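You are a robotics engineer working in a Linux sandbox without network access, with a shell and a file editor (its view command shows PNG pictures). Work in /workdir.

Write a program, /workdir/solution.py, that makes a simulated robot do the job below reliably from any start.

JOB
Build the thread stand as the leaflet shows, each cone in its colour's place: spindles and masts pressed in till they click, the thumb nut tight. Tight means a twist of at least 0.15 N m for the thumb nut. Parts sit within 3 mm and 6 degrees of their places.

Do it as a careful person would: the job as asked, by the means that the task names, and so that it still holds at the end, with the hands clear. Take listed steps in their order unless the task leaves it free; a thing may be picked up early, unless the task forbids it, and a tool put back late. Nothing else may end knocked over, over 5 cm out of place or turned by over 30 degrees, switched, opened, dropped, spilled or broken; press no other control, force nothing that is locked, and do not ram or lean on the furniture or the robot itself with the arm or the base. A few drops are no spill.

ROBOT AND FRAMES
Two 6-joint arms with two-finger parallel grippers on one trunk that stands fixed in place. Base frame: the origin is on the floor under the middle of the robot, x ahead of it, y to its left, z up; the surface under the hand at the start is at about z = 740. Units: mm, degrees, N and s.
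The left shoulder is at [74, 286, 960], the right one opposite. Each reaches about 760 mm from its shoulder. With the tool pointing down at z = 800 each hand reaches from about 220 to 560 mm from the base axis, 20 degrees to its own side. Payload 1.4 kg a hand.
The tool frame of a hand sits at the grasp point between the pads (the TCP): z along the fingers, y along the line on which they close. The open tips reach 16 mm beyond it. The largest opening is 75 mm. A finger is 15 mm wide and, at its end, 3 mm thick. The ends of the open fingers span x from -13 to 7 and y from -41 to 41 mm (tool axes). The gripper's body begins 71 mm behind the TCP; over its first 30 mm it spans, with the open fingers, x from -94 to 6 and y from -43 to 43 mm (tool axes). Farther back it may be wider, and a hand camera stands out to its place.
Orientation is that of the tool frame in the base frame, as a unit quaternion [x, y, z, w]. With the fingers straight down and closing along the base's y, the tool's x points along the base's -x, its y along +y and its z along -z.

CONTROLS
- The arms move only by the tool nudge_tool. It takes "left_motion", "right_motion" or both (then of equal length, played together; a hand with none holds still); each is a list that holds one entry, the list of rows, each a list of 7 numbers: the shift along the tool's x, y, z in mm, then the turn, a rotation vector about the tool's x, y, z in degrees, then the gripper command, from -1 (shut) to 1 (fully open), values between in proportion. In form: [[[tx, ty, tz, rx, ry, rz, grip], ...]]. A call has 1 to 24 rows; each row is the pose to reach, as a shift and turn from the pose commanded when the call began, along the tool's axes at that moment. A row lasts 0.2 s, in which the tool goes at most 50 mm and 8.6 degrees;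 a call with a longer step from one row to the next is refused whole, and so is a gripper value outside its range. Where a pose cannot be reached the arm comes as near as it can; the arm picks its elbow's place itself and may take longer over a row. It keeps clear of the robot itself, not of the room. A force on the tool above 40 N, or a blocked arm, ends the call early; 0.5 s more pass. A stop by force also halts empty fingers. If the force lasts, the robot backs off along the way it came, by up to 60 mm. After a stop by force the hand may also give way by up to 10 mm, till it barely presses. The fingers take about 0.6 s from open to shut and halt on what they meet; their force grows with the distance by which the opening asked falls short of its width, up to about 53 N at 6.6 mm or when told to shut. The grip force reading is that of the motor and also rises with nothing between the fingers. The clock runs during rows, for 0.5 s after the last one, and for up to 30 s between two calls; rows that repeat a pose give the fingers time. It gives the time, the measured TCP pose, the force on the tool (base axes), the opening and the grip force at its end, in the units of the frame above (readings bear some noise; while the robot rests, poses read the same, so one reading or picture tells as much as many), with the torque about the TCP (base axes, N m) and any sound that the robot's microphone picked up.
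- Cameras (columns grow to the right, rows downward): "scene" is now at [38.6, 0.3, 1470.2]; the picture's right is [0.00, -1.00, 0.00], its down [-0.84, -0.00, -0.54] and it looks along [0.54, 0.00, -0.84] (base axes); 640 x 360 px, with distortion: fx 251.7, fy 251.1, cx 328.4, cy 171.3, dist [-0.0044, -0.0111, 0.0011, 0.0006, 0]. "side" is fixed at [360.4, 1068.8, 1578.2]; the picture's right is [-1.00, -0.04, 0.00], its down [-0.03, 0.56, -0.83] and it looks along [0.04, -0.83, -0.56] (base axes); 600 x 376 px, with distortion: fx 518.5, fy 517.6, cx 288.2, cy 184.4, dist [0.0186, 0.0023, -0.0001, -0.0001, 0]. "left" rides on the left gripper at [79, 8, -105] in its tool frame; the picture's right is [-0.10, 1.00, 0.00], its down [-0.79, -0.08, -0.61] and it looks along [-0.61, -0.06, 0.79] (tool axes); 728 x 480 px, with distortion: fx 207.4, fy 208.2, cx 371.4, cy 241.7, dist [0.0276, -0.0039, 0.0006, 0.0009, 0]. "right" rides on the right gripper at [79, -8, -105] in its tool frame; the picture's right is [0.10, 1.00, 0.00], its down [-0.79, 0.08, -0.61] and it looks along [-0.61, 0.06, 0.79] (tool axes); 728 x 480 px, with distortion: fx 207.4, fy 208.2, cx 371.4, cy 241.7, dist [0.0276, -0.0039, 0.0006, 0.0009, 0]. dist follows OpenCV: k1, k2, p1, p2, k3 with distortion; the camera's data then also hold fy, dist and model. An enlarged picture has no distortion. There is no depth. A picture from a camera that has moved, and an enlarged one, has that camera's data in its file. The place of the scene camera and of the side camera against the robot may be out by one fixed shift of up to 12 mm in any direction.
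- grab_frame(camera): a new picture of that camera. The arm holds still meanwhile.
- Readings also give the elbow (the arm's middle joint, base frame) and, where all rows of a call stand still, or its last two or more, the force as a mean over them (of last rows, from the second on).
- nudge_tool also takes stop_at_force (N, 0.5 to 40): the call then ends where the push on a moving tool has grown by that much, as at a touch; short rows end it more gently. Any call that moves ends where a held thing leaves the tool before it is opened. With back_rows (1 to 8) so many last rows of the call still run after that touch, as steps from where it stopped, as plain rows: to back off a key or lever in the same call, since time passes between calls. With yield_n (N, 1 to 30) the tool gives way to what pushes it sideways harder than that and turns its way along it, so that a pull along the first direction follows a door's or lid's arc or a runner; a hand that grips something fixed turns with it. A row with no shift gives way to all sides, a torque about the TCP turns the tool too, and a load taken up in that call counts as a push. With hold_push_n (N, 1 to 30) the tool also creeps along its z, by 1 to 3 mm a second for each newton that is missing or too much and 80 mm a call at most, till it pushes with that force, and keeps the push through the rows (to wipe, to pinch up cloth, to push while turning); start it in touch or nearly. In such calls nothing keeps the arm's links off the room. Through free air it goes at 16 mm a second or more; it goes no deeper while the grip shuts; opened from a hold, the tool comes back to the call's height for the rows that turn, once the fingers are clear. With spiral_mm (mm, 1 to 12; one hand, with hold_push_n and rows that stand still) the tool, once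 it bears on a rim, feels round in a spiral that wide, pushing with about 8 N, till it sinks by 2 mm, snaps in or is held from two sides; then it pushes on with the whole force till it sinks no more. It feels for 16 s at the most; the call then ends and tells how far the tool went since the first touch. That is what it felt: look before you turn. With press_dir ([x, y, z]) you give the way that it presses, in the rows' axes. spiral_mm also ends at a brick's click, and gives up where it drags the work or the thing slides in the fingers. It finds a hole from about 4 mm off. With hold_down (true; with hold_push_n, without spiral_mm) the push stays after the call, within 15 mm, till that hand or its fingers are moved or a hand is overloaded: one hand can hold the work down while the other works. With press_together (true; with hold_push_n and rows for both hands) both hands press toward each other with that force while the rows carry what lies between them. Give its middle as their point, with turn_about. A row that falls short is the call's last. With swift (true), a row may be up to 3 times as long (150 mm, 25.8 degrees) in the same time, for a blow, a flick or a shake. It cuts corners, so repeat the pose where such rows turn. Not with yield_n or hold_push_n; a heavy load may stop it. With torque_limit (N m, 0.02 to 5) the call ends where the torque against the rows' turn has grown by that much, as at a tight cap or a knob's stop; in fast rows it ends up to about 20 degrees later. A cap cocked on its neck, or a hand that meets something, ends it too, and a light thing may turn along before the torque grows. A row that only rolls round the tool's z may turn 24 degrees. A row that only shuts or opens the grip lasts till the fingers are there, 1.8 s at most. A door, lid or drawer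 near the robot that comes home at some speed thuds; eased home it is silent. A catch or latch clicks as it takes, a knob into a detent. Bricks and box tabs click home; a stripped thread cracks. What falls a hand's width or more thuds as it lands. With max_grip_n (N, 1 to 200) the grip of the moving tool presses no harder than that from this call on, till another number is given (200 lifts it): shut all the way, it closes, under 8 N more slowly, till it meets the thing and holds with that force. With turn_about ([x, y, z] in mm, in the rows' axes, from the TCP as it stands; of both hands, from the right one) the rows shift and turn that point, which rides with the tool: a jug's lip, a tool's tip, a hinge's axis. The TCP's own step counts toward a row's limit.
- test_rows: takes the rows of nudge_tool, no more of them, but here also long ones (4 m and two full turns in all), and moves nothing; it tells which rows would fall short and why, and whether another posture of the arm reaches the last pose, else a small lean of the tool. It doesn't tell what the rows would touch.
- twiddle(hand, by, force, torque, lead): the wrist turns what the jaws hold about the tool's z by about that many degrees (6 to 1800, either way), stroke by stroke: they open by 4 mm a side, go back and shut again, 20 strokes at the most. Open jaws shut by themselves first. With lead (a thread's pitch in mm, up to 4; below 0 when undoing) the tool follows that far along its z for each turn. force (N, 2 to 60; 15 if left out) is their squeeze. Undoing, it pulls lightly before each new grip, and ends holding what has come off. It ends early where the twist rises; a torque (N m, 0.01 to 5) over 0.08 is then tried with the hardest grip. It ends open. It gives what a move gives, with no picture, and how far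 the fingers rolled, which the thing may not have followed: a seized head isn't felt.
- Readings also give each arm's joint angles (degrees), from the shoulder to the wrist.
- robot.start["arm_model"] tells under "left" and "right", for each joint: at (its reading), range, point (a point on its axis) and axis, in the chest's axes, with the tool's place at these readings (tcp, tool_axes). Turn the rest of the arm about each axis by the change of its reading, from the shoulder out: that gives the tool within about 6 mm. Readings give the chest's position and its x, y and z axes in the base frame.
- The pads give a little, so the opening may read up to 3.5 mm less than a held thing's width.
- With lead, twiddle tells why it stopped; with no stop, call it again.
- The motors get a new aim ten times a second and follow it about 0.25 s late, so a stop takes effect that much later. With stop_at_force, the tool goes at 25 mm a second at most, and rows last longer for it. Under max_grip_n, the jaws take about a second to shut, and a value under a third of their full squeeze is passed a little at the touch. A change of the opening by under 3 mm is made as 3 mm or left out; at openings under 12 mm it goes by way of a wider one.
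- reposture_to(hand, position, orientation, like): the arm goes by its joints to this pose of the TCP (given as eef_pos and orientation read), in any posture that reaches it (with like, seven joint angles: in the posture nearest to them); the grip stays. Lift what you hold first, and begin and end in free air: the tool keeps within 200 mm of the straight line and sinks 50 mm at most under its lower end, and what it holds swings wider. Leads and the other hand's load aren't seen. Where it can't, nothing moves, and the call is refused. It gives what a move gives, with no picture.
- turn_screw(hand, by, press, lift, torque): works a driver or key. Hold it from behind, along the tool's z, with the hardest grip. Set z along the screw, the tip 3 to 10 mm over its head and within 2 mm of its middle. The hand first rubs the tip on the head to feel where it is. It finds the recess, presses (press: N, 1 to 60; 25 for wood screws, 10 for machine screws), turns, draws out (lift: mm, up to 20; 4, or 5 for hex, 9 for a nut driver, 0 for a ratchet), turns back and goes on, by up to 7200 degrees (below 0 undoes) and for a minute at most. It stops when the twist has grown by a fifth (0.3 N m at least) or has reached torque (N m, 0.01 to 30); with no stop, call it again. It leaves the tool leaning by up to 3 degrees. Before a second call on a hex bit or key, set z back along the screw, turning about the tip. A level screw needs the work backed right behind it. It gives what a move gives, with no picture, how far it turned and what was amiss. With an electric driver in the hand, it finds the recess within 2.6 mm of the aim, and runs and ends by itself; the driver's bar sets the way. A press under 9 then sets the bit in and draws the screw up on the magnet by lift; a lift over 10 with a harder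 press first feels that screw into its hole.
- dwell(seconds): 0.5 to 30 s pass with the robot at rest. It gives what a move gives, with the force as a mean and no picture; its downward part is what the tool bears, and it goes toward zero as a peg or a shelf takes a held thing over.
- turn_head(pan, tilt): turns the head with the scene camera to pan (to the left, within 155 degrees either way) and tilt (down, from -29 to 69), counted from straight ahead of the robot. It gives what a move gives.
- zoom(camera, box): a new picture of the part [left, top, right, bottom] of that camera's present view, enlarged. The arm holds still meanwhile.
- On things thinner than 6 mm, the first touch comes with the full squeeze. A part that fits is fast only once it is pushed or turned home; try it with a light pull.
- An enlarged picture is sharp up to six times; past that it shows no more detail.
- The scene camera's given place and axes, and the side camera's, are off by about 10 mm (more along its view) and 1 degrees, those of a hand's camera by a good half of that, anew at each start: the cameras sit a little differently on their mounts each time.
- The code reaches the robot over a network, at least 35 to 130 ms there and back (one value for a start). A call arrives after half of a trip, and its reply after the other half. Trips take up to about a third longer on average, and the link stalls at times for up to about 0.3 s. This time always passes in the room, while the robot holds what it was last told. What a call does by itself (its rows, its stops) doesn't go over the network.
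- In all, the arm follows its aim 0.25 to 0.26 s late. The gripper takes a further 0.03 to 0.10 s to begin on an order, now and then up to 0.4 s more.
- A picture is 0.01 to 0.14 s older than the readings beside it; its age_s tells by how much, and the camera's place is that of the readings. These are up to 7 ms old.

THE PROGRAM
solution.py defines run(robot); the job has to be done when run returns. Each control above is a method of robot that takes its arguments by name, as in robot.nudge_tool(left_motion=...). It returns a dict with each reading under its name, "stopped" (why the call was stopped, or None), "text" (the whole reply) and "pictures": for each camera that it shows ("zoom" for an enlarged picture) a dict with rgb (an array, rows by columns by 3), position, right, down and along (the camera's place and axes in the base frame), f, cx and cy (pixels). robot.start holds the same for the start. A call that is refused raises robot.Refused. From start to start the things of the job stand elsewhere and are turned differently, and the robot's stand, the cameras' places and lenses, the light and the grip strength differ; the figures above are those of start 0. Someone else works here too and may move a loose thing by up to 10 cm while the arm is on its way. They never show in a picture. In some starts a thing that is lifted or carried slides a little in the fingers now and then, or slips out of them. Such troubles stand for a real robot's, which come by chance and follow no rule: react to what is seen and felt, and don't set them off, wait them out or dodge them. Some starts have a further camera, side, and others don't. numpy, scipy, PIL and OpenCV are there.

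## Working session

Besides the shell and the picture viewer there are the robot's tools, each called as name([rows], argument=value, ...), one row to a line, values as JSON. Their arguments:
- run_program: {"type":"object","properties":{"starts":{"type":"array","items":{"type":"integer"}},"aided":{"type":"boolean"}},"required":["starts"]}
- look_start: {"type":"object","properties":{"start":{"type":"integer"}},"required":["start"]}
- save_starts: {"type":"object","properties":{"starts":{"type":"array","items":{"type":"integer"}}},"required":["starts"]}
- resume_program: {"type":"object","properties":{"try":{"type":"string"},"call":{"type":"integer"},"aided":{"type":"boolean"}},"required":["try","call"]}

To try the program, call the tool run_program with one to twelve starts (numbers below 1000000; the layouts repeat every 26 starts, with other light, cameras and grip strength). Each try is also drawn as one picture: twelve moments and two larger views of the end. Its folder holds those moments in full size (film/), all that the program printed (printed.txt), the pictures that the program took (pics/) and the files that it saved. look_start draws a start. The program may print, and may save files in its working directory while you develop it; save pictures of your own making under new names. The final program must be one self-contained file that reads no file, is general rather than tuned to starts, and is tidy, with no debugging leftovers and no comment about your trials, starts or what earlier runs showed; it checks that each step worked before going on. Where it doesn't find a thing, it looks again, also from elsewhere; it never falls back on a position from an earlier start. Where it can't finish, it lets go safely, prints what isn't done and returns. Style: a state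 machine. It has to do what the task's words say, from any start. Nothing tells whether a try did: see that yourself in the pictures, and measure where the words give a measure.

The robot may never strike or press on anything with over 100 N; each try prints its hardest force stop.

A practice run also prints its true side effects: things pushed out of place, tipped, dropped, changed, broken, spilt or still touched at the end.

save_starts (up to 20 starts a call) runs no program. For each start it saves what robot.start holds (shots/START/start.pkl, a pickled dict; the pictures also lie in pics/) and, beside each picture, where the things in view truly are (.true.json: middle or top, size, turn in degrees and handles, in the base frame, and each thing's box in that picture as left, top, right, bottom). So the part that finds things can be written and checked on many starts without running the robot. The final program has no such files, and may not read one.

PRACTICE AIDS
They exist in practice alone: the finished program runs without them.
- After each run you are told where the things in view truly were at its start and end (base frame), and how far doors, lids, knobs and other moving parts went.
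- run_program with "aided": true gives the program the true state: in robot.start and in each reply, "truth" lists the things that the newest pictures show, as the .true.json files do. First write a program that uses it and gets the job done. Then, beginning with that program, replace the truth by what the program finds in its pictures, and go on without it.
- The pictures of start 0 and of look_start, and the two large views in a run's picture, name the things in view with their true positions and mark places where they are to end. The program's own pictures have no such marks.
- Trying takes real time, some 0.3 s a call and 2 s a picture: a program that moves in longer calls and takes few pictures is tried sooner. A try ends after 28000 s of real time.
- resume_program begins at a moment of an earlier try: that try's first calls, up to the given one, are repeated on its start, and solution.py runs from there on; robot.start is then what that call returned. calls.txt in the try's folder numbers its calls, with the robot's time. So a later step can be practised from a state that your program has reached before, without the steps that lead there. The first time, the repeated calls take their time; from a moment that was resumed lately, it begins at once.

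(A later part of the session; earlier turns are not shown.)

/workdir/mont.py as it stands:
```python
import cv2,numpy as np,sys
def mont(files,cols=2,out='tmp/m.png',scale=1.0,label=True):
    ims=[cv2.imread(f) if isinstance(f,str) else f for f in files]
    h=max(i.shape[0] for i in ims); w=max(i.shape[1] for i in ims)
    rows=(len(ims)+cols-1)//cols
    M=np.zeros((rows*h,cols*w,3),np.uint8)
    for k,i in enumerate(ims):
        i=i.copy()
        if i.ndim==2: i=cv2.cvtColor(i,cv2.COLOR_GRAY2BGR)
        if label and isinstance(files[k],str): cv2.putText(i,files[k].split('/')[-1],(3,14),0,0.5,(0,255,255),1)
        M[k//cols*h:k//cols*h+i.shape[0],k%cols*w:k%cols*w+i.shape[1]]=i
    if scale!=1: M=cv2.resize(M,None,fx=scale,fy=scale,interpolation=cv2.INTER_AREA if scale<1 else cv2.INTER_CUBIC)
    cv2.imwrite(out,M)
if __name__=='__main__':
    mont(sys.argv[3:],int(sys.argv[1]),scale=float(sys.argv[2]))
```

```bash
cd /workdir; cat src/45_robot.py src/50_world.py
```

```text
# ---------------------------------------------------------------- the robot

OPEN = 75.0


def finger_balls():
    """Centres and radii of balls that fill a finger whose inner face is y = 0."""
    balls = []
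    for z, back, thick in ((14.4, -6, 2.4), (10, -9, 3), (5, -13.5, 4), (0, -18, 5), (-6, -23.5, 6), (-13, -30, 7),
                           (-21, -37, 10), (-30, -45, 14), (-41, -56, 19), (-56, -70, 24)):
        r = thick / 2
        count = int(np.ceil((6.3 - back - thick) / max(thick, 5))) + 1
        balls += [(x, r, z, r) for x in np.linspace(back + r, 6.3 - r, count)]
    return np.array(balls)


def palm_balls():
    x, y, z = grid(np.linspace(-89, 1, 8), np.linspace(-38, 38, 7), (-72, -84, -96))
    shell = (z == -72) | (x == 1) | (np.abs(y) == 38)
    motor = [(-44, 0, z, 34) for z in (-120, -150, -180)]
    stick = [(x, 0, -112, 8) for x in (15, 30, 45, 60)]
    return np.vstack([np.c_[x, y, z, np.full(len(x), 6.0)][shell], motor, stick])


FINGER_BALLS, PALM_BALLS = finger_balls(), palm_balls()
# Balls on the arm: between which two joints, how far along, and the radius.
LIMB_BALLS = [(2, 3, t, 42) for t in np.linspace(0, 1, 6)] + [(5, 4, 0, 42), (5, 4, 0.65, 35), (5, 4, 1, 36), (3, 4, 0.5, 34)]


class Link:
    """Passes calls to the robot and its readings on to the arms."""

    def __init__(self, robot):
        self.robot = robot
        self.reading = robot.start
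        self.heard = []
        self.arms = [Arm(self, 'left', 1), Arm(self, 'right', -1)]

    def call(self, control, **arguments):
        try:
            reply = getattr(self.robot, control)(**arguments)
        except self.robot.Refused as refusal:
            raise Setback(f'{control} was refused: {refusal}') from None
        dev_call(self, control, arguments, reply)  #DEV
        self.heard += [line for line in reply['text'].splitlines() if line.startswith('heard')]
        if 'left_eef_pos' in reply:
            self.reading = reply
            for arm in self.arms:
                arm.update()
        return reply


class Camera:
    def __init__(self, link, name, eye, picture):
        self.link, self.name, self.eye = link, name, eye
        self.field = View(picture, eye)

    def whole(self):
        return View(self.link.call('grab_frame', camera=self.name)['pictures'][self.name], self.eye)

    def zoom(self, middle, half):
        middle = np.clip(middle, half, self.field.size - half)
        box = [float(v) for v in (*(middle - half), *(middle + half))]
        return self.link.call('zoom', camera=self.name, box=box)['pictures']['zoom']

    def window(self, points, border):
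        """The corners of the picture's part that holds these points and so many millimetres round them."""
        uv, depth = self.field.project(points)
        border = border * self.field.f[0] / max(depth.min(), 50)
        return np.clip([uv.min(0) - border, uv.max(0) + border], 0, self.field.size)

    def closeup(self, points, border=0.0):
        low, high = self.window(points, border)
        share = np.clip(((high - low) / self.field.size).max(), 1 / 6, 1)
        return self.whole() if share > 0.84 else View(self.zoom((low + high) / 2, self.field.size / 2 * share), self.eye)

    def mosaic(self, points, focal=1300.0):
        """One sharp picture of all these points, put together from enlarged ones."""
        low, high = self.window(points, 0)
        power = focal / self.field.f[0]
        half = self.field.size / power / 2
        counts = np.ceil((high - low) / (2 * half - 4)).astype(int)
        centre = (self.field.c - low - 2) * power
        size = tuple(int(v) for v in (high - low - 4) * power)
        total = np.zeros((size[1], size[0], 4), np.float32)
        for middle in np.transpose(grid(*[np.linspace(a, b, n) for a, b, n in zip(low + half, high - half, counts)])):
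            tile = View(self.zoom(middle, half), self.eye)
            fade = np.outer(*[np.minimum(np.arange(n) + 1, n - np.arange(n)).clip(0, 40) for n in tile.size[::-1]])
            scale = focal / tile.f[0]
            place = np.c_[np.eye(2) * scale, centre + PIXEL_ORIGIN - scale * tile.c]
            total += cv2.warpAffine(np.float32(np.dstack([tile.rgb * fade[..., None], fade])), place, size)
        rgb = np.uint8(total[..., :3] / np.maximum(total[..., 3:], 1e-3) + 0.5)
        return View(dict(rgb=rgb, f=focal, cx=centre[0], cy=centre[1]), self.eye)


class Arm:
    """One arm: its readings, its true pose as far as known, and its motions."""

    def __init__(self, link, name, side):
        self.link, self.name, self.side = link, name, side
        self.q = self.joints()
        picture = link.reading['pictures'][name]
        self.model = Calibration(side, inv(self.read_pose()) @ camera_pose(picture), self.q)
        self.order = self.q.copy()
        self.adrift = True
        self.droop = np.zeros(6)
        self.rubbing = np.zeros(6)
        self.grip = 1.0
        self.load = self.hold = None
        self.way_out = None
        self.eye = Body('lens', np.eye(4))
        self.tool = Body('palm', np.eye(4), self.eye)
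        self.fingers = [Body(kind, np.eye(4), self.tool) for kind in ('finger', 'thumb')]
        self.camera = Camera(link, name, self.eye, picture)
        self.update()

    def read(self, what):
        return np.array(self.link.reading[f'{self.name}_{what}'], float)

    def read_pose(self):
        return frame(Rotation.from_quat(self.read('orientation')).as_matrix(), self.read('eef_pos'))

    def joints(self):
        """The joint angles, made finer by the other readings."""
        q = self.read('joint angles')[[0, 1, 3, 4, 5, 6]]
        tool, points, _ = skeleton(self.side, q)
        elbow = jacobian(self.side, q, points[2])[:3] * (1, 1, 0, 0, 0, 0)
        J = np.vstack([np.eye(6), jacobian(self.side, q, tool[:3, 3]), elbow])
        misfit = np.r_[np.zeros(6), change(tool, self.read_pose()), self.read('elbow') - points[2]]
        noise = np.repeat([0.03, 0.1, 0.05, 0.1], [6, 3, 3, 3])
        return q + np.linalg.lstsq(J / noise[:, None], misfit / noise, rcond=None)[0]

    def update(self):
        self.q = self.joints()
        self.gap = float(self.read('finger_gap'))
        self.eye.pose = self.model.camera(self.q)
        self.tool.local = inv(self.model.mount())
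        for finger, side in zip(self.fingers, (1, -1)):
            finger.local = shift(y=side * self.gap / 2)

    @property
    def root(self):
        return self.model.joints(self.q)[0]

    @property
    def bodies(self):
        return [self.eye, self.tool, *self.fingers]

    def limbs(self):
        """The arm's links as bodies."""
        points = self.model.joints(self.q)
        cube = np.array(list(itertools.product((-38, 38), repeat=3)))
        return [Body('limb', np.eye(4), shape=Shape().solid(np.vstack([a + cube, b + cube])))
                for a, b in zip(points[[1, 2, 3, 4]], points[[2, 3, 5, 5]])]

    def hand_balls(self, gap):
        """Balls (centre and radius, tool axes) that fill the hand at this opening."""
        finger = FINGER_BALLS + (0, gap / 2, 0, 0)
        lens = np.r_[apply(self.model.mount(), (0, 0, -8)), 19]
        return np.vstack([finger, finger * (1, -1, 1, 1), PALM_BALLS, lens])

    def balls(self, q, gap, carried=None):
        """World balls of arm, hand and load (points in tool axes) for each of the postures q."""
        hand = self.hand_balls(gap)
        if carried is not None:
            hand = np.vstack([hand, np.c_[carried, np.zeros(len(carried))]])
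        joints = self.model.joints(q)
        limbs = [joints[:, a] + (joints[:, b] - joints[:, a]) * t for a, b, t, _ in LIMB_BALLS]
        centres = np.concatenate([apply(self.model.tool(q), hand[:, :3]), np.stack(limbs, 1)], 1)
        return centres, np.r_[hand[:, 3], [radius for *_, radius in LIMB_BALLS]]

    def play(self, orders, **options):
        """Sends joint orders, one for each row; steps too long for a row are divided."""
        orders = np.vstack([self.order, orders])
        tools = forward(self.side, orders)
        steps = change(tools[:-1], tools[1:])
        parts = np.maximum(norm(steps[:, :3], axis=1) / 42, norm(steps[:, 3:], axis=1) / 7.8).astype(int) + 1
        orders = np.vstack([np.linspace(a, b, n + 1)[1:] for a, b, n in zip(orders, orders[1:], parts)])
        for first in range(0, len(orders), 24):
            rows = orders[first:first + 24]
            steps = inv(forward(self.side, self.order)) @ forward(self.side, rows)
            steps = np.c_[steps[:, :3, 3], rotvec(steps[:, :3, :3]), np.full(len(rows), self.grip)]
            reply = self.link.call('nudge_tool', **{f'{self.name}_motion': [steps.tolist()]}, **options)
            self.order = rows[-1].copy()
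            if reply['stopped'] or 'out of reach' in reply['text']:
                self.order = self.q + self.droop
                self.adrift = True
                raise Setback(f'the {self.name} arm was stopped: {reply["stopped"] or "out of reach"}')

    def anchor(self):
        """In free air, makes sure that the robot's commanded pose is the one that the rows count from."""
        self.order = np.clip(self.q, LOWEST, HIGHEST)
        pose = forward(self.side, self.order)
        self.link.call('reposture_to', hand=self.name, position=pose[:3, 3].tolist(),
                       orientation=Rotation.from_matrix(pose[:3, :3]).as_quat().tolist(),
                       like=np.insert(self.order, 2, 0).tolist())
        self.droop = np.zeros(6)
        self.adrift = False

    def paced(self, waypoints, pace):
        """Postures along the waypoints, a row apart at this pace (mm a row), with a gentle start and end."""
        dense = [waypoints[:1]]
        for a, b in zip(waypoints, waypoints[1:]):
            dense.append(np.linspace(a, b, int(np.abs(b - a).max()) + 2)[1:])
        dense = np.vstack(dense)
        tools = forward(self.side, dense)
        step = change(tools[:-1], tools[1:])
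        effort = np.max([norm(step[:, :3], axis=1), 5.2 * norm(step[:, 3:], axis=1),
                         4.5 * np.abs(np.diff(dense, axis=0)).max(1)], axis=0)
        way = np.r_[0, np.cumsum(effort + 1e-9)] / pace
        count = int(way[-1]) + 3
        stride = np.minimum(1, np.minimum(np.arange(1, count + 1), np.arange(count, 0, -1)) / 2)
        marks = np.cumsum(stride) / stride.sum() * way[-1]
        return np.stack([np.interp(marks, way, column) for column in dense.T], 1)

    def drive(self, path, strain=0.0):
        """Goes through these postures, a row each, making up for the joints' droop and friction."""
        if slack(path).min() < -3:
            raise Setback(f'the {self.name} arm cannot reach')
        lags = []
        for step in np.diff(np.vstack([self.q, path]), axis=0):
            self.rubbing = np.clip(self.rubbing + step / 0.15, -1, 1)
            lags.append(FRICTION_LAG * self.rubbing)
        orders = path + self.droop + np.array(lags) + strain
        self.play(np.vstack([orders, orders[-1:]]))

    def follow(self, waypoints, pace=38.0, free=True, corners=False):
        """Goes along the waypoints, slowly if they are corners; in free air, what it falls short by is learnt as droop."""
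        start, path = self.q, np.vstack([self.q, waypoints])
        legs = [path[k:k + 2] for k in range(len(waypoints))] if corners else [path]
        self.drive(np.vstack([self.paced(leg, pace) for leg in legs]))
        if free:
            trust = np.clip(0.4 + np.abs(waypoints[-1] - start).max() / 40, 0, 0.8)
            J = self.model.jacobian(self.q, self.tool.at) * np.repeat([1, 3], 3)[:, None]
            short = np.linalg.solve(J.T @ J + 0.4 * np.eye(6), J.T @ J @ (waypoints[-1] - self.q))
            self.droop = self.droop + trust * short
            self.droop /= max(1.0, np.abs(self.droop).max() / 1.5)

    def line(self, pose, start=None):
        """Postures that take the tool straight to this pose."""
        start = self.tool.pose if start is None else start
        d = change(start, pose)
        return self.model.solve(between(start, pose, int(max(norm(d[:3]) / 8, norm(d[3:]) / 3)) + 1))

    def glide(self, pose, pace=12.0, free=True):
        path = self.line(pose)
        if slack(path).min() < -3:
            raise Setback(f'the {self.name} arm cannot reach')
        self.follow(path, pace, free)

    def miss(self, pose, point):
        """How far a point that rides with the tool is from where this tool pose would put it."""
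        return apply(pose @ inv(self.tool.pose), point) - point

    def settle(self, pose, point=None, within=1.0, tries=4):
        """Corrects the tool's pose till the point, as it rides with the tool, is near enough to its place."""
        local = np.zeros(3) if point is None else apply(inv(self.tool.pose), point)
        for _ in range(tries):
            if norm(self.miss(pose, apply(self.tool.pose, local)) * (1, 1, 0.6)) < within:
                return True
            self.glide(pose)
        return norm(self.miss(pose, apply(self.tool.pose, local)) * (1, 1, 0.6)) < within

    def set_gap(self, width):
        """The fingers go to this opening with the next motion."""
        self.grip = float(np.clip(2 * width / OPEN - 1, -1, 1))

    def open(self, width=OPEN):
        self.set_gap(width)
        self.play(np.array([self.order] * 2))

    def shut(self, force):
        self.grip = -1.0
        self.play(np.array([self.order] * 3), max_grip_n=force)

    def strain(self, q, force, point, torque=(0, 0, 0)):
        """How far the orders must lie beyond posture q for the joints' springs to put this load on the work."""
        J = self.model.jacobian(q, point)
        return (np.asarray(force, float) @ J[:3] * 0.18 / np.pi + np.asarray(torque, float) @ J[3:]) / STIFFNESS

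    def lean(self, q, force, point, torque=(0, 0, 0)):
        """From posture q, loads the work with a force (N, at the point) and a torque (N m)."""
        orders = self.paced(np.array([self.order, q + self.droop + self.strain(q, force, point, torque)]), 10.0)
        self.play(np.vstack([orders, orders[-1:]]))

    def relax(self):
        """Takes the load off whatever the hand touches."""
        self.lean(self.q, np.zeros(3), self.tool.at)

    def withdraw(self):
        """Leaves the narrow place that the hand is in."""
        if self.way_out is not None:
            pose, self.way_out = self.way_out, None
            path = self.line(pose)
            if (slack(path) > -3).any():
                self.follow(path[slack(path) > -3], 8.0 if self.load else 16.0, free=not self.load)
# ---------------------------------------------------------------- the scene as far as it is known

BASE_STILL = spread((0.4, 0.4, 0.01), (0.01, 0.01, 0.15))
BASE_PUSHED = spread((2.5, 2.5, 0.01), (0.01, 0.01, 1.5))
PART_PLAY = spread((1.0, 1.0, 0.7), (0.7, 0.7, 1.0))
GUIDE_PLAY = spread((0.4, 0.4, 1.0), 2.0)
ARM_GAP = 50.0


class World:
    def __init__(self, link):
        self.link = link
        self.arms = link.arms
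        self.room = [Body('table', shift(z=TABLE_TOP)), Body('trunk', np.eye(4))]
        self.head = self.mat = self.base = None
        self.fixtures = []
        self.leaflet = None
        self.parts = []
        self.clutter = []
        self.phantoms = []
        self.base_play = BASE_PUSHED
        self.dice = np.random.default_rng(0)

    def other(self, arm):
        return self.arms[arm is self.arms[0]]

    def things(self):
        return [b for b in (self.mat, self.base, self.leaflet, *self.fixtures, *self.parts, *self.clutter) if b]

    def scenery(self, eye):
        """What may hide something from this eye."""
        bodies = [b for b in self.things() if b.kind != 'clutter']
        for arm in self.arms:
            bodies += [b for b in arm.bodies if b is not eye]
            if arm.eye is not eye:
                bodies += arm.limbs()
        return bodies

    def obstacles(self, arm, but=()):
        return [b for b in (*self.room, *self.things()) if b not in but and not b.rides(arm.eye)]

    def fitted(self):
        return [p for p in self.parts if p.seat]

    def loose(self, name=None):
        return [p for p in self.parts if p.parent is None and name in (None, p.name)]

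    def missing(self, name):
        return sum(n == name for step in LEAFLET for n, _ in step) - sum(p.name == name for p in self.parts)

    def landmarks(self):
        return [b for b in (self.mat, self.base, *self.fixtures, *self.fitted()) if b]

    def fit(self, views, bodies, free):
        pairs = [(v, b) for v in views for b in bodies]
        return Fit(pairs, free, self.scenery)

    def locate(self, views):
        """Finds the hand cameras that took these views, and the base, by the landmarks in them."""
        arms = [a for a in self.arms if any(v.eye is a.eye for v in views)]
        slopes = [a.model.expect(a.q) for a in arms]
        for arm in arms:
            arm.update()
        free = {a.eye: a.model.doubt(H) for a, H in zip(arms, slopes)}
        loose = {p: p.local for p in self.fitted() if not KINDS[p.kind].snaps and any(v.faces(p) for v in views)}
        free.update({self.base: self.base_play, **{p: GUIDE_PLAY for p in loose if p.kind == 'guide'}})
        fit = self.fit(views, self.landmarks(), {**free, **{p: PART_PLAY for p in loose if p not in free}})
        fit.solve(movers=len(free))
        dev_fit('locate', fit)  #DEV
        good = all(support > 0.45 and count > 20 for support, count in map(fit.support, views))
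        if good:
            for arm, H in zip(arms, slopes):
                arm.model.learn(H, *fit.outcome(arm.eye))
            if fit.support(self.base)[1] > 60:
                self.base_play = BASE_STILL
        else:
            fit.move(-fit.offset)
        for part, local in loose.items():
            part.local = local
        for arm in arms:
            arm.update()
        return good

    def gauge(self, views, part, doubt, least=0.5):
        """Corrects a part's pose by these views; tells how well they show it, or zero if not well enough."""
        before, found = part.local, []
        for phase in (0, 11, 22, -11) if part.kind == 'holder' else (0,):
            part.local = before @ spin(phase)
            fit = self.fit(views, [part], {part: doubt}).solve()
            support, count = fit.support()
            found.append((support * (count >= 12), part.local))
        support, pose = max(found, key=by_score)
        part.local = pose if support >= least else before
        return support if support >= least else 0.0

    def off_mat(self, points):
        """How far points lie beyond the mat's nearest edge, and the way out over that edge."""
        local = apply(inv(self.mat.pose), points)[..., :2]
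        beyond = np.abs(local) - MAT_HALF
        outward = np.sign(local) * (beyond == beyond.max(-1, keepdims=True))
        return beyond.max(-1), outward @ self.mat.pose[:3, :2].T

    def grounded(self, shape, pose):
        """The pose, raised or lowered till the shape rests on the table, the mat or the base's plate."""
        points = apply(pose, np.vstack([shape.tips, shape.beads]))
        floor = np.where(self.off_mat(points)[0] < -1, MAT_TOP, TABLE_TOP)
        if self.base and shape is not self.base.shape:
            x, y, _ = apply(inv(self.base.pose), points).T
            floor[(np.abs(x - 25) < 62) & (np.abs(y) < 127)] = self.base.at[2] + PLATE_TOP
        return moved(pose, EZ * (floor - points[:, 2]).max())

    def room_at(self, arm, q, gap=None, but=()):
        """The arm's clearance in each of the postures q; the other arm gets a wider berth."""
        carried = arm.load and apply(inv(arm.tool.pose) @ arm.load.pose, arm.load.shape.beads)
        balls, other = arm.balls(np.atleast_2d(q), arm.gap if gap is None else gap, carried), self.other(arm)
        apart = clearance(*balls, [*other.bodies, *other.limbs()], 30 + ARM_GAP) - ARM_GAP
        return np.minimum(clearance(*balls, self.obstacles(arm, but)), apart)

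    def detour(self, arm, start, goal):
        """A random posture that may lead round an obstacle: higher up, and drawn back."""
        draw = self.dice.uniform
        if draw() < 0.5:
            tool = arm.model.tool(start)
            back = unit((arm.root - tool[:3, 3]) * (1, 1, 0)) * draw(0, 120) - tool[:3, 2] * draw(0, 60)
            via = arm.model.solve(moved(tool, (back + EZ * draw(0, 250)) * draw(0.2, 1)))
            if slack(via) > 2:
                return via
        aside = draw((-15, -50, -30, -30, -25, -25), (15, 5, 45, 30, 25, 25)) * draw(0.15, 1)
        return np.clip(start + np.clip(draw(-0.5, 1.5), 0, 1) * (goal - start) + aside, LOWEST + 4, HIGHEST - 4)

    def route(self, arm, goal, margin=14.0):
        """Waypoints that lead to the goal posture clear of everything, or None: two trees grow till they meet."""
        ends = np.array([arm.q, goal])
        spare = np.minimum(self.room_at(arm, ends) - 1.5, margin)

        def free_share(a, b):
            path = np.linspace(a, b, int(np.abs(b - a).max() / 1.2) + 2)
            near = norm(path[:, None] - ends, axis=2)
            free = self.room_at(arm, path) > np.minimum((spare + 0.5 * near).min(1), margin)
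            return 1.0 if free.all() else 0.7 * free.argmin() / len(path)

        def nearest(tree, q):
            return min(tree, key=lambda branch: norm((branch[-1] - q) * (1, 1, 1, 0.6, 0.5, 0.3)))

        def shortened(path):
            rest = path[max(k for k in range(1, len(path)) if k == 1 or free_share(path[0], path[k]) == 1):]
            return rest if len(rest) == 1 else np.vstack([rest[:1], shortened(rest)])

        if free_share(*ends) == 1:
            return ends[1:]
        trees = [[ends[:1]], [ends[1:]]]
        for side in (0, 1) * 200:
            via = self.detour(arm, ends[side], ends[1 - side])
            branch = nearest(trees[side], via)
            step = (via - branch[-1]) * free_share(branch[-1], via)
            if norm(step) > 3:
                branch = np.vstack([branch, branch[-1] + step])
                trees[side].append(branch)
                meeting = nearest(trees[1 - side], branch[-1])
                if free_share(branch[-1], meeting[-1]) == 1:
                    return shortened(np.vstack([branch, meeting[::-1]])[::1 - 2 * side])
        return None

    def travel(self, arm, goal, waypoints=None):
        if waypoints is None and slack(goal) > -3:
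            waypoints = self.route(arm, goal)
        if waypoints is None:
            raise Setback(f'no free way for the {arm.name} arm')
        arm.follow(waypoints, 26.0 if arm.load else 38.0, corners=True)
        if arm.adrift:
            arm.anchor()
            arm.follow([goal])

    def approach(self, arm, tool):
        """Takes a hand to this pose, with the other arm out of the way."""
        self.park(self.other(arm))
        self.travel(arm, arm.model.solve(tool))

    def park(self, arm):
        goal = inverse(arm.side, frame(aimed(40 * arm.side, 65), (270, 500 * arm.side, 1030)))
        if np.abs(goal - arm.q).max() > 4:
            self.travel(arm, goal)

    def lookouts(self, arm, points, across=None, dips=(5, 55), distances=(150, 360), may_hide=0.0, count=4000):
        """Postures from which the arm's camera sees the points, the best first; if asked, from across a direction."""
        centre, draw = points.mean(0), self.dice.uniform
        towards = bearing(centre - arm.root) + draw(-85, 85, count)
        dip, distance = draw(*dips, count), draw(*distances, count)
        R = aimed(towards + draw(-35, 35, count), draw(15, 85, count), draw(-45, 45, count) * draw(0, 2, count))
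        eyes = centre - aimed(towards, dip)[:, :, 2] * distance[:, None]
        q = np.vstack([arm.q, arm.model.solve(frame(R, eyes - R @ arm.model.mount()[:3, 3]))])
        q = q[(slack(q) > 4) | (np.arange(len(q)) == 0)]
        cameras = arm.model.camera(q)
        local = apply(inv(cameras), points)
        framed = (np.abs(local[..., :2]) < local[..., 2:] * (1.3, 0.9)).all((1, 2))
        sight = centre - cameras[:, :3, 3]
        framed &= angle(sight, EZ) - 90 > dips[0] - 15
        cost = norm(sight, axis=1) / 150 + np.sqrt(norm(q - arm.q, axis=1)) / 12 + angle(sight, cameras[:, :3, 2]) / 60
        if across is not None:
            cost += 4 * (unit(sight) @ unit(across)) ** 2 + 2 * unit(sight)[:, 2] ** 2
        others = [b for b in self.scenery(arm.eye) if not b.rides(arm.eye)]
        own = [b for b in self.scenery(arm.eye) if b.rides(arm.eye)]
        for k in np.flatnonzero(framed)[np.argsort(cost[framed])][:250]:
            back = arm.eye.pose @ inv(cameras[k])
            lost = hidden(cameras[k, :3, 3], points, others, -0.3) | hidden(arm.eye.at, apply(back, points), own, 4)
            if lost.mean() <= may_hide and self.room_at(arm, q[k])[0] > 24:
                yield q[k]

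    def watch(self, arm, points, **wishes):
        """Takes the arm to a lookout on the points; tells whether there is one."""
        for q in itertools.islice(self.lookouts(arm, points, **wishes), 3):
            if np.array_equal(q, arm.q):
                return True
            waypoints = self.route(arm, q)
            if waypoints is not None:
                self.travel(arm, q, waypoints)
                return True
        return False
```

```bash
cd /workdir; cat src/55_plan.py src/25_parts.py
```

```text
# ---------------------------------------------------------------- choosing grips

def lying(foot_radius, top_radius, length):
    """The pose of a tapered part on its side."""
    slope = np.degrees(np.arctan2(foot_radius - top_radius, length))
    return frame(about(1, 90 + slope), (0, 0, foot_radius * np.cos(np.radians(slope))))


def capsized(height):
    return frame(about(1, 180), (0, 0, height))


class Kind:
    """How parts of one kind are held, how they may rest, and how they go into their places.

    A hold is a point on the part, the bearing from which the fingers come, the part's width there,
    the point between the fingers that meets it, and a price.
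    """

    def __init__(self, name, turn, holds, pitch, force, rests, lead, within,
                 free=99.0, level=0.0, near=3.5, drop=0.0, proud=0.0, snaps=False):
        self.name = name
        self.spins = spin(np.arange(0, 360, turn))
        self.round = turn < 90
        self.holds, self.pitch, self.force, self.rests = holds, pitch, force, rests
        self.lead, self.within, self.free, self.level, self.near = lead, within, free, level, near
        self.drop, self.proud, self.snaps = drop, proud, snaps

    def grips(self):
        """Tool poses in the part's axes, their widths and their prices."""
        part, found = [Body(self.name, np.eye(4))], []
        for point, azimuth, width, pad, price in self.holds:
            pitch = self.pitch + np.arange(-180, 180, 7.5)
            R = aimed(azimuth, pitch)
            tools = frame(R, np.subtract(point, R @ np.array(pad, float)))
            finger = FINGER_BALLS + (0, width / 2 + 7, 0, 0)
            balls = np.vstack([finger, finger * (1, -1, 1, 1), PALM_BALLS, (84, 0, -111, 28)])
            free = clearance(apply(tools, balls[:, :3]), balls[:, 3], part) > 1
            prices = price + np.minimum(((pitch - self.pitch) / 22) ** 2, 5)
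            found += [(t, width, p) for t, p in zip(tools[free], prices[free])]
        return tuple(np.array(x) for x in zip(*found))


FLAT = np.eye(4)
DEEP, MIDWAY, TIP = (-2, 0, 2), (0, 0, 7), (2, 0, 11)
GUIDE_HOLDS = [(point, azimuth + way, width, pad, price) for way in (0, 180) for point, azimuth, width, pad, price in (
    ((0, 0, 11), 0, 23.5, MIDWAY, 0), ((-30, 0, 8), 0, 15.2, TIP, 1.5),
    ((-SOCKET_X, -30, 8), 90, 18, TIP, 2.5), ((-SOCKET_X, 30, 8), 90, 18, TIP, 2.5))]
KINDS = {kind.name: kind for kind in (
    Kind('base', 360, [((SOCKET_X, 0, 36), 0, 31, MIDWAY, 0)], pitch=50, force=200, rests=[FLAT], lead=0, within=2.0),
    Kind('spindle', 10, [((0, 0, 52), 0, 8, DEEP, 0), ((0, 0, 52), 0, 8, (3, 0, 13), 3)],
         pitch=50, force=200, rests=[frame(about(1, 92), (0, 0, 7.3))], lead=14, within=1.1, level=2, snaps=True),
    Kind('dish', 10, [((0, 0, 8.5), 0, 58, TIP, 0), ((-7, 0, 8.5), 0, 57, TIP, 4)],
         pitch=45, force=20, rests=[FLAT, capsized(11)], lead=86, within=2.0, free=2.5, near=1.0),
    Kind('holder', 11.25, [((0, 0, 32), 0, 29, DEEP, 0), ((0, 0, 30), 0, 28, MIDWAY, 1.5)],
         pitch=45, force=40, rests=[FLAT, lying(15.9, 12.6, 40), capsized(45)], lead=82, within=1.5, drop=24),
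    Kind('cone', 10, [((0, 0, 72), 0, 44, DEEP, 0), ((0, 0, 55), 0, 47, DEEP, 1), ((0, 0, 86), 0, 42, MIDWAY, 2),
                      ((0, 0, 60), 0, 46, TIP, 4), ((0, 0, 20), 0, 53, (1, 0, 9), 6)],
         pitch=40, force=25, rests=[FLAT, lying(27.9, 19.6, 96)], lead=82, within=2.5, free=0, drop=6),
    Kind('black mast', 90, [((0, 0, 118), 0, 18, DEEP, 0), ((0, 0, 122), 0, 18, MIDWAY, 1), ((0, 0, 80), 0, 18, TIP, 3)],
         pitch=42, force=200, rests=[frame(about(1, 90), (0, 0, 9))], lead=22.5, within=1.0, level=2, snaps=True),
    Kind('silver mast', 90, [((0, 0, 55), 0, 16, DEEP, 0), ((0, 0, 80), 0, 16, DEEP, 1), ((0, 0, 65), 0, 16, TIP, 3)],
         pitch=42, force=200, rests=[frame(about(1, 90), (0, 0, 8))], lead=22.5, within=1.0, level=2, snaps=True),
    Kind('guide', 360, GUIDE_HOLDS,
         pitch=45, force=40, rests=[FLAT, frame(about(1, 184), (0, 0, 15.8))], lead=37, within=1.0, near=2, proud=1),
    Kind('collar', 10, [((0, 0, 5.5), 0, 22, TIP, 0), ((0, 0, 6), 0, 22, (3, 0, 13), 2)],
         pitch=45, force=25, rests=[FLAT, lying(11, 11, 8)], lead=20.5, within=0.7, near=4, drop=6, proud=2),
    Kind('nut', 10, [((0, 0, 10.5), 0, 25, (1, 0, 9), 0)],
         pitch=45, force=25, rests=[FLAT, lying(12.3, 12.3, 14), capsized(14)], lead=12.5, within=0.7,
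         level=7.5, near=2.5, proud=8),
)}


def opening(width, play=22):
    return min(OPEN, width + play)


class Reach:
    """One checked way to hold a part at a site: by which arm and grip, how wide open, and from where the hand comes."""

    def __init__(self, arm, grip, width, gap, tool, standoff, drop=0.0, price=0.0):
        self.arm, self.grip, self.width, self.gap, self.tool = arm, grip, width, gap, tool
        self.standoff, self.drop, self.price = standoff, drop, price


class Site:
    """A pose of a part, and the price of each way (arm and grip) to hold it there.

    The part leaves or enters the site straight from above. A part in a hand keeps its present grip.
    """

    def __init__(self, world, part, pose, lift=0.0, drop=0.0):
        self.world, self.part, self.pose, self.drop = world, part, pose, drop
        self.rise = EZ * (max(lift, 10) + 10)
        kind = KINDS[part.kind]
        self.grips, self.widths, prices = kind.grips
        holder = next((arm for arm in world.arms if arm.load is part), None)
        if holder:
            self.grips, self.widths, prices = (inv(part.pose) @ holder.tool.pose)[None], [holder.gap + 1], np.zeros(1)
        self.tools = pose @ kind.spins @ self.grips[:, None]
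        self.prices = np.concatenate([self.estimate(arm) + (prices[:, None] / 2 if holder in (None, arm) else np.inf)
                                      for arm in world.arms])
        self.price = self.prices.min(1)
        self.reaches = {}

    def estimate(self, arm):
        tools = self.tools
        outward = unit((self.pose[:3, 3] - arm.root) * (1, 1, 0))
        likely = ((tools[..., 2, 2] < 0.05) & (np.abs(tools[..., 2, 1]) < 0.62) & (tools[..., :3, 2] @ outward > -0.6)
                  & (apply(tools, arm.model.mount()[:3, 3])[..., 2] > TABLE_TOP + 12))
        prices = np.full(tools.shape[:2], np.inf)
        if likely.any():
            q = arm.model.solve(np.stack([tools[likely], moved(tools[likely], self.rise)]))
            room = slack(q).min(0)
            price = (8 / (np.maximum(room, 0) + 2) + ((q[0, :, 4] - 90) / 60) ** 2 + (q[0, :, 5] / 130) ** 2
                     + (tools[likely][:, 2, 1] / 0.4) ** 2 + (np.maximum(36 - q[1, :, 2], 0) / 8) ** 2)
            prices[likely] = np.where(room > 0, price, np.inf)
        return prices

    def check(self, way):
        """Looks for a free approach for this way of holding, and settles its price."""
        arm, grip = self.world.arms[way // len(self.grips)], way % len(self.grips)
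        spins = [k for k in np.argsort(self.prices[way]) if np.isfinite(self.prices[way, k])][:14]
        best = None
        for k in spins:
            if best and self.prices[way, k] >= best.price:
                break
            reach = self.approach(arm, grip, self.tools[grip, k], self.prices[way, k])
            if reach and (not best or reach.price < best.price):
                best = reach
        self.reaches[way] = best
        self.price[way] = best.price if best else np.inf

    def best(self):
        """The cheapest way that has a free approach, or None."""
        while np.isfinite(self.price.min()) and self.price.argmin() not in self.reaches:
            self.check(self.price.argmin())
        return self.reaches.get(self.price.argmin())

    def approach(self, arm, grip, tool, price):
        width = self.widths[grip]
        rest = self.world.obstacles(arm, [self.part])
        floors = [b for b in rest if b.kind in ('table', 'mat', 'base')]
        rest = [b for b in rest if b not in floors and b.kind != 'clutter']

        def room(tools, gap, extra=()):
            q = arm.model.solve(np.array(tools))
            if slack(q).min() < 0:
                return -1.0
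            balls = arm.balls(q, gap)
            if clearance(*balls, floors).min() < 0.4:
                return -1.0
            return clearance(*balls, [*rest, *extra]).min()

        way_up = room([moved(tool, self.rise * t) for t in (0.5, 1)], width)
        for play, drop in itertools.product((22, 12), np.arange(0, self.drop + 1, 3)) if way_up > 1.5 else ():
            low, gap = moved(tool, unit(self.rise) * drop), opening(width, play)
            around = room([low], gap)
            if around > 1.5:
                break
        else:
            return None
        itself = [Body(self.part.kind, self.pose)]
        for standoff in (-45 * tool[:3, 2], 40 * unit(EZ - tool[:3, 2]), 40 * EZ, -45 * unit(tool[:3, 2] * (1, 1, 0))):
            way_in = room([moved(low, standoff * t) for t in (0.25, 0.5, 0.75, 1)], gap, itself)
            if way_in > 1.5:
                hand = arm.balls(arm.model.solve(np.array([low, moved(low, standoff / 2)])), gap)
                brush = np.clip(4 - clearance(*hand, self.world.clutter).min(), 0, 12)
                price += 6 / min(way_up, around, way_in) + drop / 8 + brush + (22 - play) / 4
                return Reach(arm, self.grips[grip], width, gap, tool, standoff, drop, price)
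        return None


def cheapest_chain(sites):
    """The ways and sites that take a part from the first site to the second; None if there are none."""
    count = len(sites)
    for _ in range(900):
        prices = np.array([site.price for site in sites]) + 4
        graph = np.full((count + prices.shape[1],) * 2, np.inf)
        graph[:count, count:], graph[count:, :count] = prices, prices.T
        length, after = dijkstra(graph, indices=1, return_predecessors=True)
        if not np.isfinite(length[0]):
            return None
        chain = [0]
        while chain[-1] != 1:
            chain.append(after[chain[-1]])
        links = [(sites[min(pair)], max(pair) - count) for pair in zip(chain, chain[1:])]
        unchecked = [(site, way) for site, way in links if way not in site.reaches]
        if not unchecked:
            return [(site, site.reaches[way]) for site, way in links]
        for site, way in unchecked:
            site.check(way)
    return None


def spare_sites(world, part, count=90):
    """Free places within easy reach where the part could be put down for a new grip."""
    kind, draw = KINDS[part.kind], world.dice.uniform
    others = [b for b in world.things() if b not in (part, world.mat)]
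    front = world.mat.at[0] - MAT_HALF[0]
    poses = [pose for pose in part.onward if clearance(apply(pose, part.shape.beads)[None], 0.0, others)[0] > 8]
    may_lie = part.axis[2] < 0.9 or kind.snaps
    for rest in [rest for rest in kind.rests if rest is FLAT or (may_lie and abs(rest[2, 2]) < 0.5)]:
        spots = np.c_[draw(front + 25, 620, 700), draw(-560, 560, 700), np.full(700, MAT_TOP)]
        tried = frame(about(2, draw(0, 360, 700)), spots) @ frame(p=-apply(rest, part.shape.ball[0]) * (1, 1, 0)) @ rest
        beads = apply(tried, part.shape.beads)
        beyond = world.off_mat(beads)[0]
        tried[beyond.min(1) > 0, 2, 3] -= MAT_TOP - TABLE_TOP
        beside = (beyond.min(1) > 12) & (beyond.max(1) < 130) & (beads[..., 0].min(1) > front + 5)
        flat = (beyond.max(1) < -5) | beside
        room = clearance(beads, 0.0, others, 60.0)
        distance = norm(np.abs(spots[:, :2]) - ROOT[:2], axis=1)
        order = np.argsort(np.abs(distance - 380) / 4 - room + draw(0, 25, 700))
        share = 14 if kind.round and rest is FLAT else count
        poses += [tried[k] for k in order if flat[k] and room[k] > 14][:share]
    return [Site(world, part, pose, drop=6 if part.parent else 0) for pose in poses]


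def seat_site(world, part, seat):
    kind = KINDS[part.kind]
    return Site(world, part, seat.pose, kind.lead, kind.drop)


class Move:
    """A part's next move: how it is taken, and where and how it is put. Without a seat it is only put down."""

    def __init__(self, part, chain, seat):
        self.part = part
        (self.source, self.taking), (self.target, self.putting) = chain[:2]
        self.seat = seat if len(chain) == 2 else None
        self.price = sum(reach.price + 4 for _, reach in chain)
        self.onward = [site.pose for site, _ in chain[3:-1:2]]
        self.attempts = 0


def plan(world, parts, seat):
    """The cheapest move that brings one of the parts to the seat, or nearer to it; None if there is none."""
    ends = [[Site(world, part, part.pose, part.sunk), seat_site(world, part, seat)] for part in parts if part.name == seat.name]
    moves = []
    for spare in (False, True):
        for source, target in ends:
            if source.best() and not any(spare and move.price < 21 for move in moves):
                chain = cheapest_chain([source, target] + (spare_sites(world, source.part) if spare else []))
                moves += [Move(source.part, chain, seat)] if chain else []
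    return min(moves, key=lambda move: move.price, default=None)


def plan_clearing(world, parts):
    """A move that takes away a loose neighbour which keeps the hands from one of these parts, or None."""
    for part in parts:
        for neighbour in sorted(world.loose(), key=lambda p: norm(p.middle - part.middle))[1:4]:
            without = copy.copy(world)
            without.parts = [p for p in world.parts if p is not neighbour]
            if not Site(without, part, part.pose, part.sunk).best():
                continue
            source = Site(world, neighbour, neighbour.pose, neighbour.sunk)
            for site in spare_sites(world, neighbour):
                chain = norm(site.pose[:3, 3] - part.middle) > 150 and cheapest_chain([source, site])
                if chain:
                    return Move(neighbour, chain, None)
    return None
# ---------------------------------------------------------------- the things of the job

TABLE_TOP, MAT_TOP = 740.0, 749.0
MAT_HALF = np.array([159.8, 420.0])
PLATE_TOP, SOCKET_X, SOCKET_TOP, PITCH_Y = 19.2, 67.0, 44.5, 85.0
LEAFLET_FACE = frame(about(1, -60), (0, 0, 3))

# The leaflet's steps: for each part, its name and its place in the base's axes.
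ROW = (0, PITCH_Y, -PITCH_Y)
LEAFLET = [
    [('spindle', (0, y, 6)) for y in ROW],
    [('dish', (0, y, 20)) for y in ROW],
    [('holder', (0, y, 24)) for y in ROW],
    [(f'{colour} cone', (0, y, 24)) for colour, y in zip(('pink', 'navy', 'yellow'), ROW)],
    [('black mast', (SOCKET_X, 0, 23))],
    [('silver mast', (SOCKET_X, 0, 133))],
    [('guide', (SOCKET_X, 0, 245))],
    [('collar', (SOCKET_X, 0, 261))],
    [('nut', (SOCKET_X, 0, 269))],
]


def mat_shape():
    x, y = MAT_HALF
    return Shape(2.5).rim(rectangle(-x, x, -y, y), 0, hole=True).box(-x, x, -y, y, -9, 0)


def base_shape():
    shape = Shape().prism(rectangle(-39.1, 89.8, -130, 130, 20), 0, PLATE_TOP, foot=False)
    shape.prism(square(31.0, SOCKET_X), PLATE_TOP, SOCKET_TOP, foot=False)
    for y in (-PITCH_Y, 0, PITCH_Y):
        shape.rim(circle(4.2, (0, y), 20), PLATE_TOP, hole=True)
    return shape.rim(square(12.55, SOCKET_X), SOCKET_TOP, hole=True)


def spindle_shape():
    shape = Shape().drum(0, 1.9, 3, 3.9, top=False).drum(3, 3.9, 14, 3.9, False, False).drum(14, 6.8, 17, 6.8)
    return shape.drum(17, 3.9, 95, 3.9, False, False).drum(95, 3.9, 99, 1.7, False)


def dish_shape():
    shape = Shape().drum(0, 27.1, 1.9, 29.1, top=False, full=False).drum(1.9, 29.1, 11, 29.1, full=False)
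    shape.wall(2, 11, 27, 29).rim(circle(27), 11, hole=True).bore(7.5, 0, 4)
    return shape.solid(np.vstack([level(circle(27, count=16), z) for z in (0, 4)]))


def holder_shape():
    shape = Shape().drum(0, 7.9, 45, 7.9, False, False).bore(4.5, 0, 45)
    profile = np.array([[17.2, 0], [13.7, 41], [10.85, 45]])
    for k in range(8):
        out, side = heading(45 * k), heading(45 * k + 90)
        ridge = np.outer(profile[:, 0], out) + np.outer(profile[:, 1], EZ)
        for way in (-side, side):
            shape.edge(out * 8 + way * 1.2, ridge[0] + way * 1.2, way)
            shape.edge(ridge[0] + way * 1.2, ridge[1] + way * 1.2, way, out)
            shape.edge(ridge[1] + way * 1.2, ridge[2] + way * 1.2, way, unit(out + EZ))
        if k < 4:
            shape.solid(np.vstack([r + way * 1.2 for r in (ridge, ridge * (-1, -1, 1)) for way in (-side, side)]))
    return shape


def cone_shape():
    shape = Shape().drum(0, 20.1, 8, 19.6, top=False).drum(8.7, 27.7, 96, 19.6).rim(circle(18.6), 0, -1, True)
    return shape.drum(98, 12.4, 105, 11.9, False).rim(circle(10.3), 105, hole=True)


def black_shape():
    shape = Shape().prism(square(12), 0, 22.5, top=False).prism(square(17.7), 22.3, 132)
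    return shape.rim(square(12.6), 132, hole=True)


def silver_shape():
    shape = Shape().prism(square(12), 0, 22.5, top=False).prism(square(15.7), 22.3, 111.8)
    shape.prism(square(10), 111.7, 123, False, False).box(-4, 4, -4, 4, 123, 128)
    return shape.drum(128, 2.8, 146.7, 2.8, False, False).drum(146.7, 2.8, 148, 2, False)


def guide_shape():
    shape = Shape().prism(square(23.5), 0, 15.8).rim(square(10.8), 15.8, hole=True)
    shape.prism(rectangle(-76, -58, -97.8, 97.8), 0, 9.8).prism(rectangle(-60, -10, -7.6, 7.6), 0, 9.8)
    for y in (-PITCH_Y, 0, PITCH_Y):
        shape.rim(circle(5.8, (-SOCKET_X, y), 20), 11, hole=True)
    return shape


def nut_shape():
    shape = Shape().drum(0, 7.4, 2.9, 7.4, top=False).drum(2.9, 12.6, 14, 12.6, False, False, False)
    return shape.prism(circle(11.7), 2.9, 14).bore(3.2, 0, 14)


def leaflet_shape():
    face = apply(LEAFLET_FACE, level(rectangle(0, 300, -211, 211), 0))
    shape = Shape(4.0).solid(np.vstack([face, face * (1, 1, 0)]))
    for a, b in zip(face, np.roll(face, -1, 0)):
        shape.edge(a, b, LEAFLET_FACE[:3, 2])
    return shape


def finger_shape(side):
    """A finger, with its inner face on y = 0."""
    tip = [(x, t, 15.6) for x in (-5, 6.3) for t in (0, 2.2)]
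    waist = [(x, t, -13) for x in (-30, 6.5) for t in (0, 7)]
    root = [(x, t, z) for x, z in ((-65, -50), (6, -50), (-80, -70), (6, -70)) for t in (0, 24)]
    shape = Shape().solid(np.array(tip + waist) * (1, side, 1)).solid(np.array(waist + root) * (1, side, 1))
    for a, b in (((-4.33, -0.43, 15), (-40.5, 1.38, -25)), ((6.3, 2.09, 14.5), (6.54, 6.82, -12.8)),
                 ((6.54, 6.82, -12.8), (6.04, 23.1, -50)), ((5.3, 0.3, 15.6), (5.3, 2.5, 15.6))):
        shape.edge(np.multiply(a, (1, side, 1)), np.multiply(b, (1, side, 1)), EX)
    return shape


SHAPES = {
    'table': Shape().box(-100, 1200, -1200, 1200, -100, 0),
    'trunk': Shape().box(-200, 170, -420, 420, 600, 915).box(-100, 70, -70, 70, 900, 1600),
    'mat': mat_shape(),
    'leaflet': leaflet_shape(),
    'spindle block': Shape().prism(square(24.7), 0, 17.8),
    'mast block': Shape().prism(square(28.4), 0, 24.5),
    'peg': Shape().drum(0, 7, 8, 7, top=False),
    'base': base_shape(),
    'spindle': spindle_shape(),
    'dish': dish_shape(),
    'holder': holder_shape(),
    'cone': cone_shape(),
    'black mast': black_shape(),
    'silver mast': silver_shape(),
    'guide': guide_shape(),
    'collar': Shape().drum(0.3, 10.9, 7.65, 10.9).bore(3.8, 0, 8),
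    'nut': nut_shape(),
    'finger': finger_shape(1),
    'thumb': finger_shape(-1),
    'palm': Shape().box(-94, 6, -43, 43, -101, -66).box(-76, -12, -32, 32, -205, -101),
    'lens': Shape().box(-14, 14, -14, 14, -25, 2),
}


class Part(Body):
    """A part to be fitted; `sunk` is how far it must rise to come free."""

    def __init__(self, name, pose, sunk=0.0, parent=None):
        super().__init__('cone' if name.endswith('cone') else name, pose, parent)
        self.name = name
        self.sunk = sunk
        self.seat = None
        self.onward = []

    @property
    def corners(self):
        return apply(self.pose, self.shape.beads)


class Seat(Part):
    """The place of a part in the stand, and the leaflet's step that fills it."""

    def __init__(self, step, name, place, base):
        super().__init__(name, shift(*place), parent=base)
        self.step = step
```

```bash
cd /workdir; cat dg.sh; cat ov.py | head -40; cat ed.py; cat src/95_dev.py
```

```text
#!/bin/bash
# digest: dg.sh RUN [extra regex]
for r in $(ls -d runs/$1*); do echo "=== $r"; grep -E "STATE (search|make_room|give_up|draw_base)|TROUBLE|END|Traceback${2:+|$2}" $r/say.txt | cut -c1-${W:-170}; done
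import sys,glob,cv2
from mont import mont
# ov.py RUN COLS SCALE n n n | pN for raw picture N | pl for last raw
run=glob.glob(f'/workdir/runs/{sys.argv[1]}*')[0];fs=[]
for a in sys.argv[4:]:
    if a[0]=='p':
        P=sorted(glob.glob(f'{run}/pics/*.png'),key=lambda f:int(f.split('/')[-1].split('_')[0]))
        sel=[P[int(a[1:])]] if a[1]=='-' else glob.glob(f'{run}/pics/{int(a[1:]):03d}_*.png')
        for f in sel:
            im=cv2.imread(f);im=im[::-1,::-1].copy() if im.shape[1]==728 else im
            cv2.putText(im,f.split('/')[-1],(3,14),0,0.5,(0,255,255),1);fs.append(im)
    elif a[0]=='f': fs+=sorted(glob.glob(f'{run}/film/*'))[int(a[1:]):][:1]
    else: fs+=sorted(glob.glob(f'{run}/ov/{int(a):03d}_*'))
mont(fs,int(sys.argv[2]),scale=float(sys.argv[3]))
def sub(f,a,b,n=1):
    import glob
    f=glob.glob(f'/workdir/src/{f}*.py')[0] if len(f)==2 else f
    s=open(f).read();assert s.count(a)>=1,(f,a);open(f,'w').write(s.replace(a,b) if n==0 else s.replace(a,b,n))
def cut(f,a,b,new=''):
    import glob
    f=glob.glob(f'/workdir/src/{f}*.py')[0]
    s=open(f).read();i=s.index(a);j=s.index(b,i) if b else len(s);open(f,'w').write(s[:i]+new+s[j:])
import os, pickle, sys, time
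np.set_printoptions(precision=2, suppress=True, linewidth=200)
RESUME = None
DEV = dict(n=0, calls=0, pics=0, t0=time.time(), log=[], truth=None, draw=True)


def say(*a):
    with open('say.txt', 'a') as f:
        print(f'[{DEV["calls"]}]', *a, file=f)


def dev_call(link, control, arguments, reply):
    DEV['calls'] += 1
    DEV['pics'] += len(reply.get('pictures', {}))
    if reply.get('truth'):
        DEV['truth'] = reply['truth']
    known = ('time', 'left_', 'right_', 'chest', 'head', 'right joints', 'left joints', 'picture', 'truth')
    extra = [l for l in reply['text'].split('\n') if l and not l.startswith(known)]
    if extra and control not in ('zoom', 'grab_frame'):
        say('TEXT', control, ' | '.join(extra)[:400])
    DEV['log'].append((control, arguments, {k: v for k, v in reply.items() if k not in ('pictures', 'truth')}, [a.order.copy() for a in link.arms]))


def dev_fit(tag, fit):
    if sys._getframe(2).f_code.co_name == 'prove':
        return
    DEV['n'] += 1
    traces = fit.traces(4)
    s, n = fit.support()
    say(f'fit{DEV["n"]} {tag} sup {s:.2f}/{n}', ' '.join(f'{m.kind}{fit.outcome(m)[0].round(1).tolist()}' for m in fit.movers if tag != 'locate' or m.kind in ('lens', 'base', 'guide')).replace(', ', ' '), *[f'{fit.support(v)[0]:.2f}' for v in fit.scenery and dict.fromkeys(v for v, _ in fit.pairs) if len(fit.scenery) > 1])
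    if not DEV['draw'] or sys._getframe(2).f_code.co_name in ('prove', 'shows', 'find_base'):
        return
    os.makedirs('ov', exist_ok=True)
    for k, view in enumerate(dict.fromkeys(v for v, _ in fit.pairs)):
        im = view.rgb[:, :, ::-1].copy()
        for t in traces:
            if t.view is view:
                for uv, s in zip(t.uv, t.support()):
                    u, v = np.rint(uv).astype(int)
                    im[v:v + 2, u:u + 1] = (0, 255, 0) if s > .4 else (0, 0, 255)
        if view.size[0] == 728:
            im = im[::-1, ::-1].copy()
        cv2.imwrite(f'ov/{DEV["n"]:03d}_{k}_{tag.replace(" ", "")}.jpg', im, [1, 90])


class DevPickler(pickle.Pickler):
    def persistent_id(self, o):
        if o is DEV.get('robot'): return 'robot'
        if isinstance(o, Shape):
            return next((('shape', k) for k, v in SHAPES.items() if v is o), None)
        if isinstance(o, np.ndarray) and o.dtype == np.uint8 and o.size > 10000: return 'picture'
        if isinstance(o, type) and o.__module__ == __name__: return ('class', o.__name__)


class DevUnpickler(pickle.Unpickler):
    def persistent_load(self, p):
        return DEV.get('robot') if p == 'robot' else None if p == 'picture' else SHAPES[p[1]] if p[0] == 'shape' else globals()[p[1]]


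def dev_load(path):
    return DevUnpickler(open(path, 'rb')).load()


def dev_state(job, state):
    name = state.__name__
    say('STATE', name, 'tries', job.tries, 't', job.world.link.reading['time'])
    if name in ('choose', 'recover', 'screw', 'carry', 'insert', 'survey', 'check'):
        os.makedirs('ck', exist_ok=True)
        trouble, job.trouble = job.trouble, None
        DevPickler(open(f'ck/{DEV["calls"]}_{name}.pkl', 'wb')).dump((job, name, DEV['calls'], DEV['n'], getattr(trouble, 'part', None)))
        job.trouble = trouble


def dev_sight(world, part, arms, doubts):
    if DEV['draw']:
        os.makedirs('sights', exist_ok=True)
        DevPickler(open(f'sights/{DEV["calls"]}.pkl', 'wb')).dump((world, part, arms, doubts))


def dev_truth(part):
    T = [t for t in DEV['truth'] or [] if part.kind.split()[-1] in t['name'] and (part.kind != 'cone' or 'thread' in t['name']) and (part.kind[-4:] != 'mast' or part.kind == t['name'])]
    t = min(T, key=lambda t: norm(t['centre'] - part.middle), default=None)
    return t and f"T{t['centre']} y{t['yaw']} t{t['tilt']}"


def dev_trouble(trouble):
    say('TROUBLE', repr(trouble))
    if not isinstance(trouble, Setback):
        import traceback
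        say(traceback.format_exc())


def dev_run(robot):
    DEV['robot'] = robot
    try:
        if RESUME:
            job, name, DEV['calls'], DEV['n'], part = dev_load(RESUME)
            job.trouble = Lost(part) if part else None
        else:
            job, name = Job(robot), 'orient'
        job.run(getattr(job, name))
    finally:
        dev_end()
    return True


def dev_survey(world, view):
    im = view.rgb[:, :, ::-1].copy()
    for b in world.things():
        if b.kind == 'clutter':
            cv2.polylines(im, [cv2.convexHull(np.int32(view.project(b.shape.tips)[0]))], True, (255, 0, 255), 2)
            continue
        t = Trace(view, b, world.scenery(view.eye), 3)
        for uv, s in zip(t.uv, t.support()):
            u, v = np.rint(uv).astype(int)
            im[v:v + 2, u:u + 2] = (0, 255, 0) if s > .4 else (0, 0, 255)
    cv2.imwrite(f'survey{DEV["calls"]:04d}.jpg', im, [1, 88])
    say('SURVEY', 'base', world.base.at, 'missing', [n for n in SEARCH_ORDER if world.missing(n)], 'clutter', len(world.clutter))


def dev_end():
    pickle.dump(DEV['log'], open('log.pkl', 'wb'))
    say('END pics', DEV['pics'], 'real', round(time.time() - DEV['t0']), 'cpu', round(time.process_time()))


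def desc(r):
    z = r.tool[:3, 2]
    return f'{r.arm.name[0]} p{np.degrees(np.arcsin(-z[2])):.0f} az{bearing(z):.0f} d{r.drop:.0f} ${r.price:.1f}'
```

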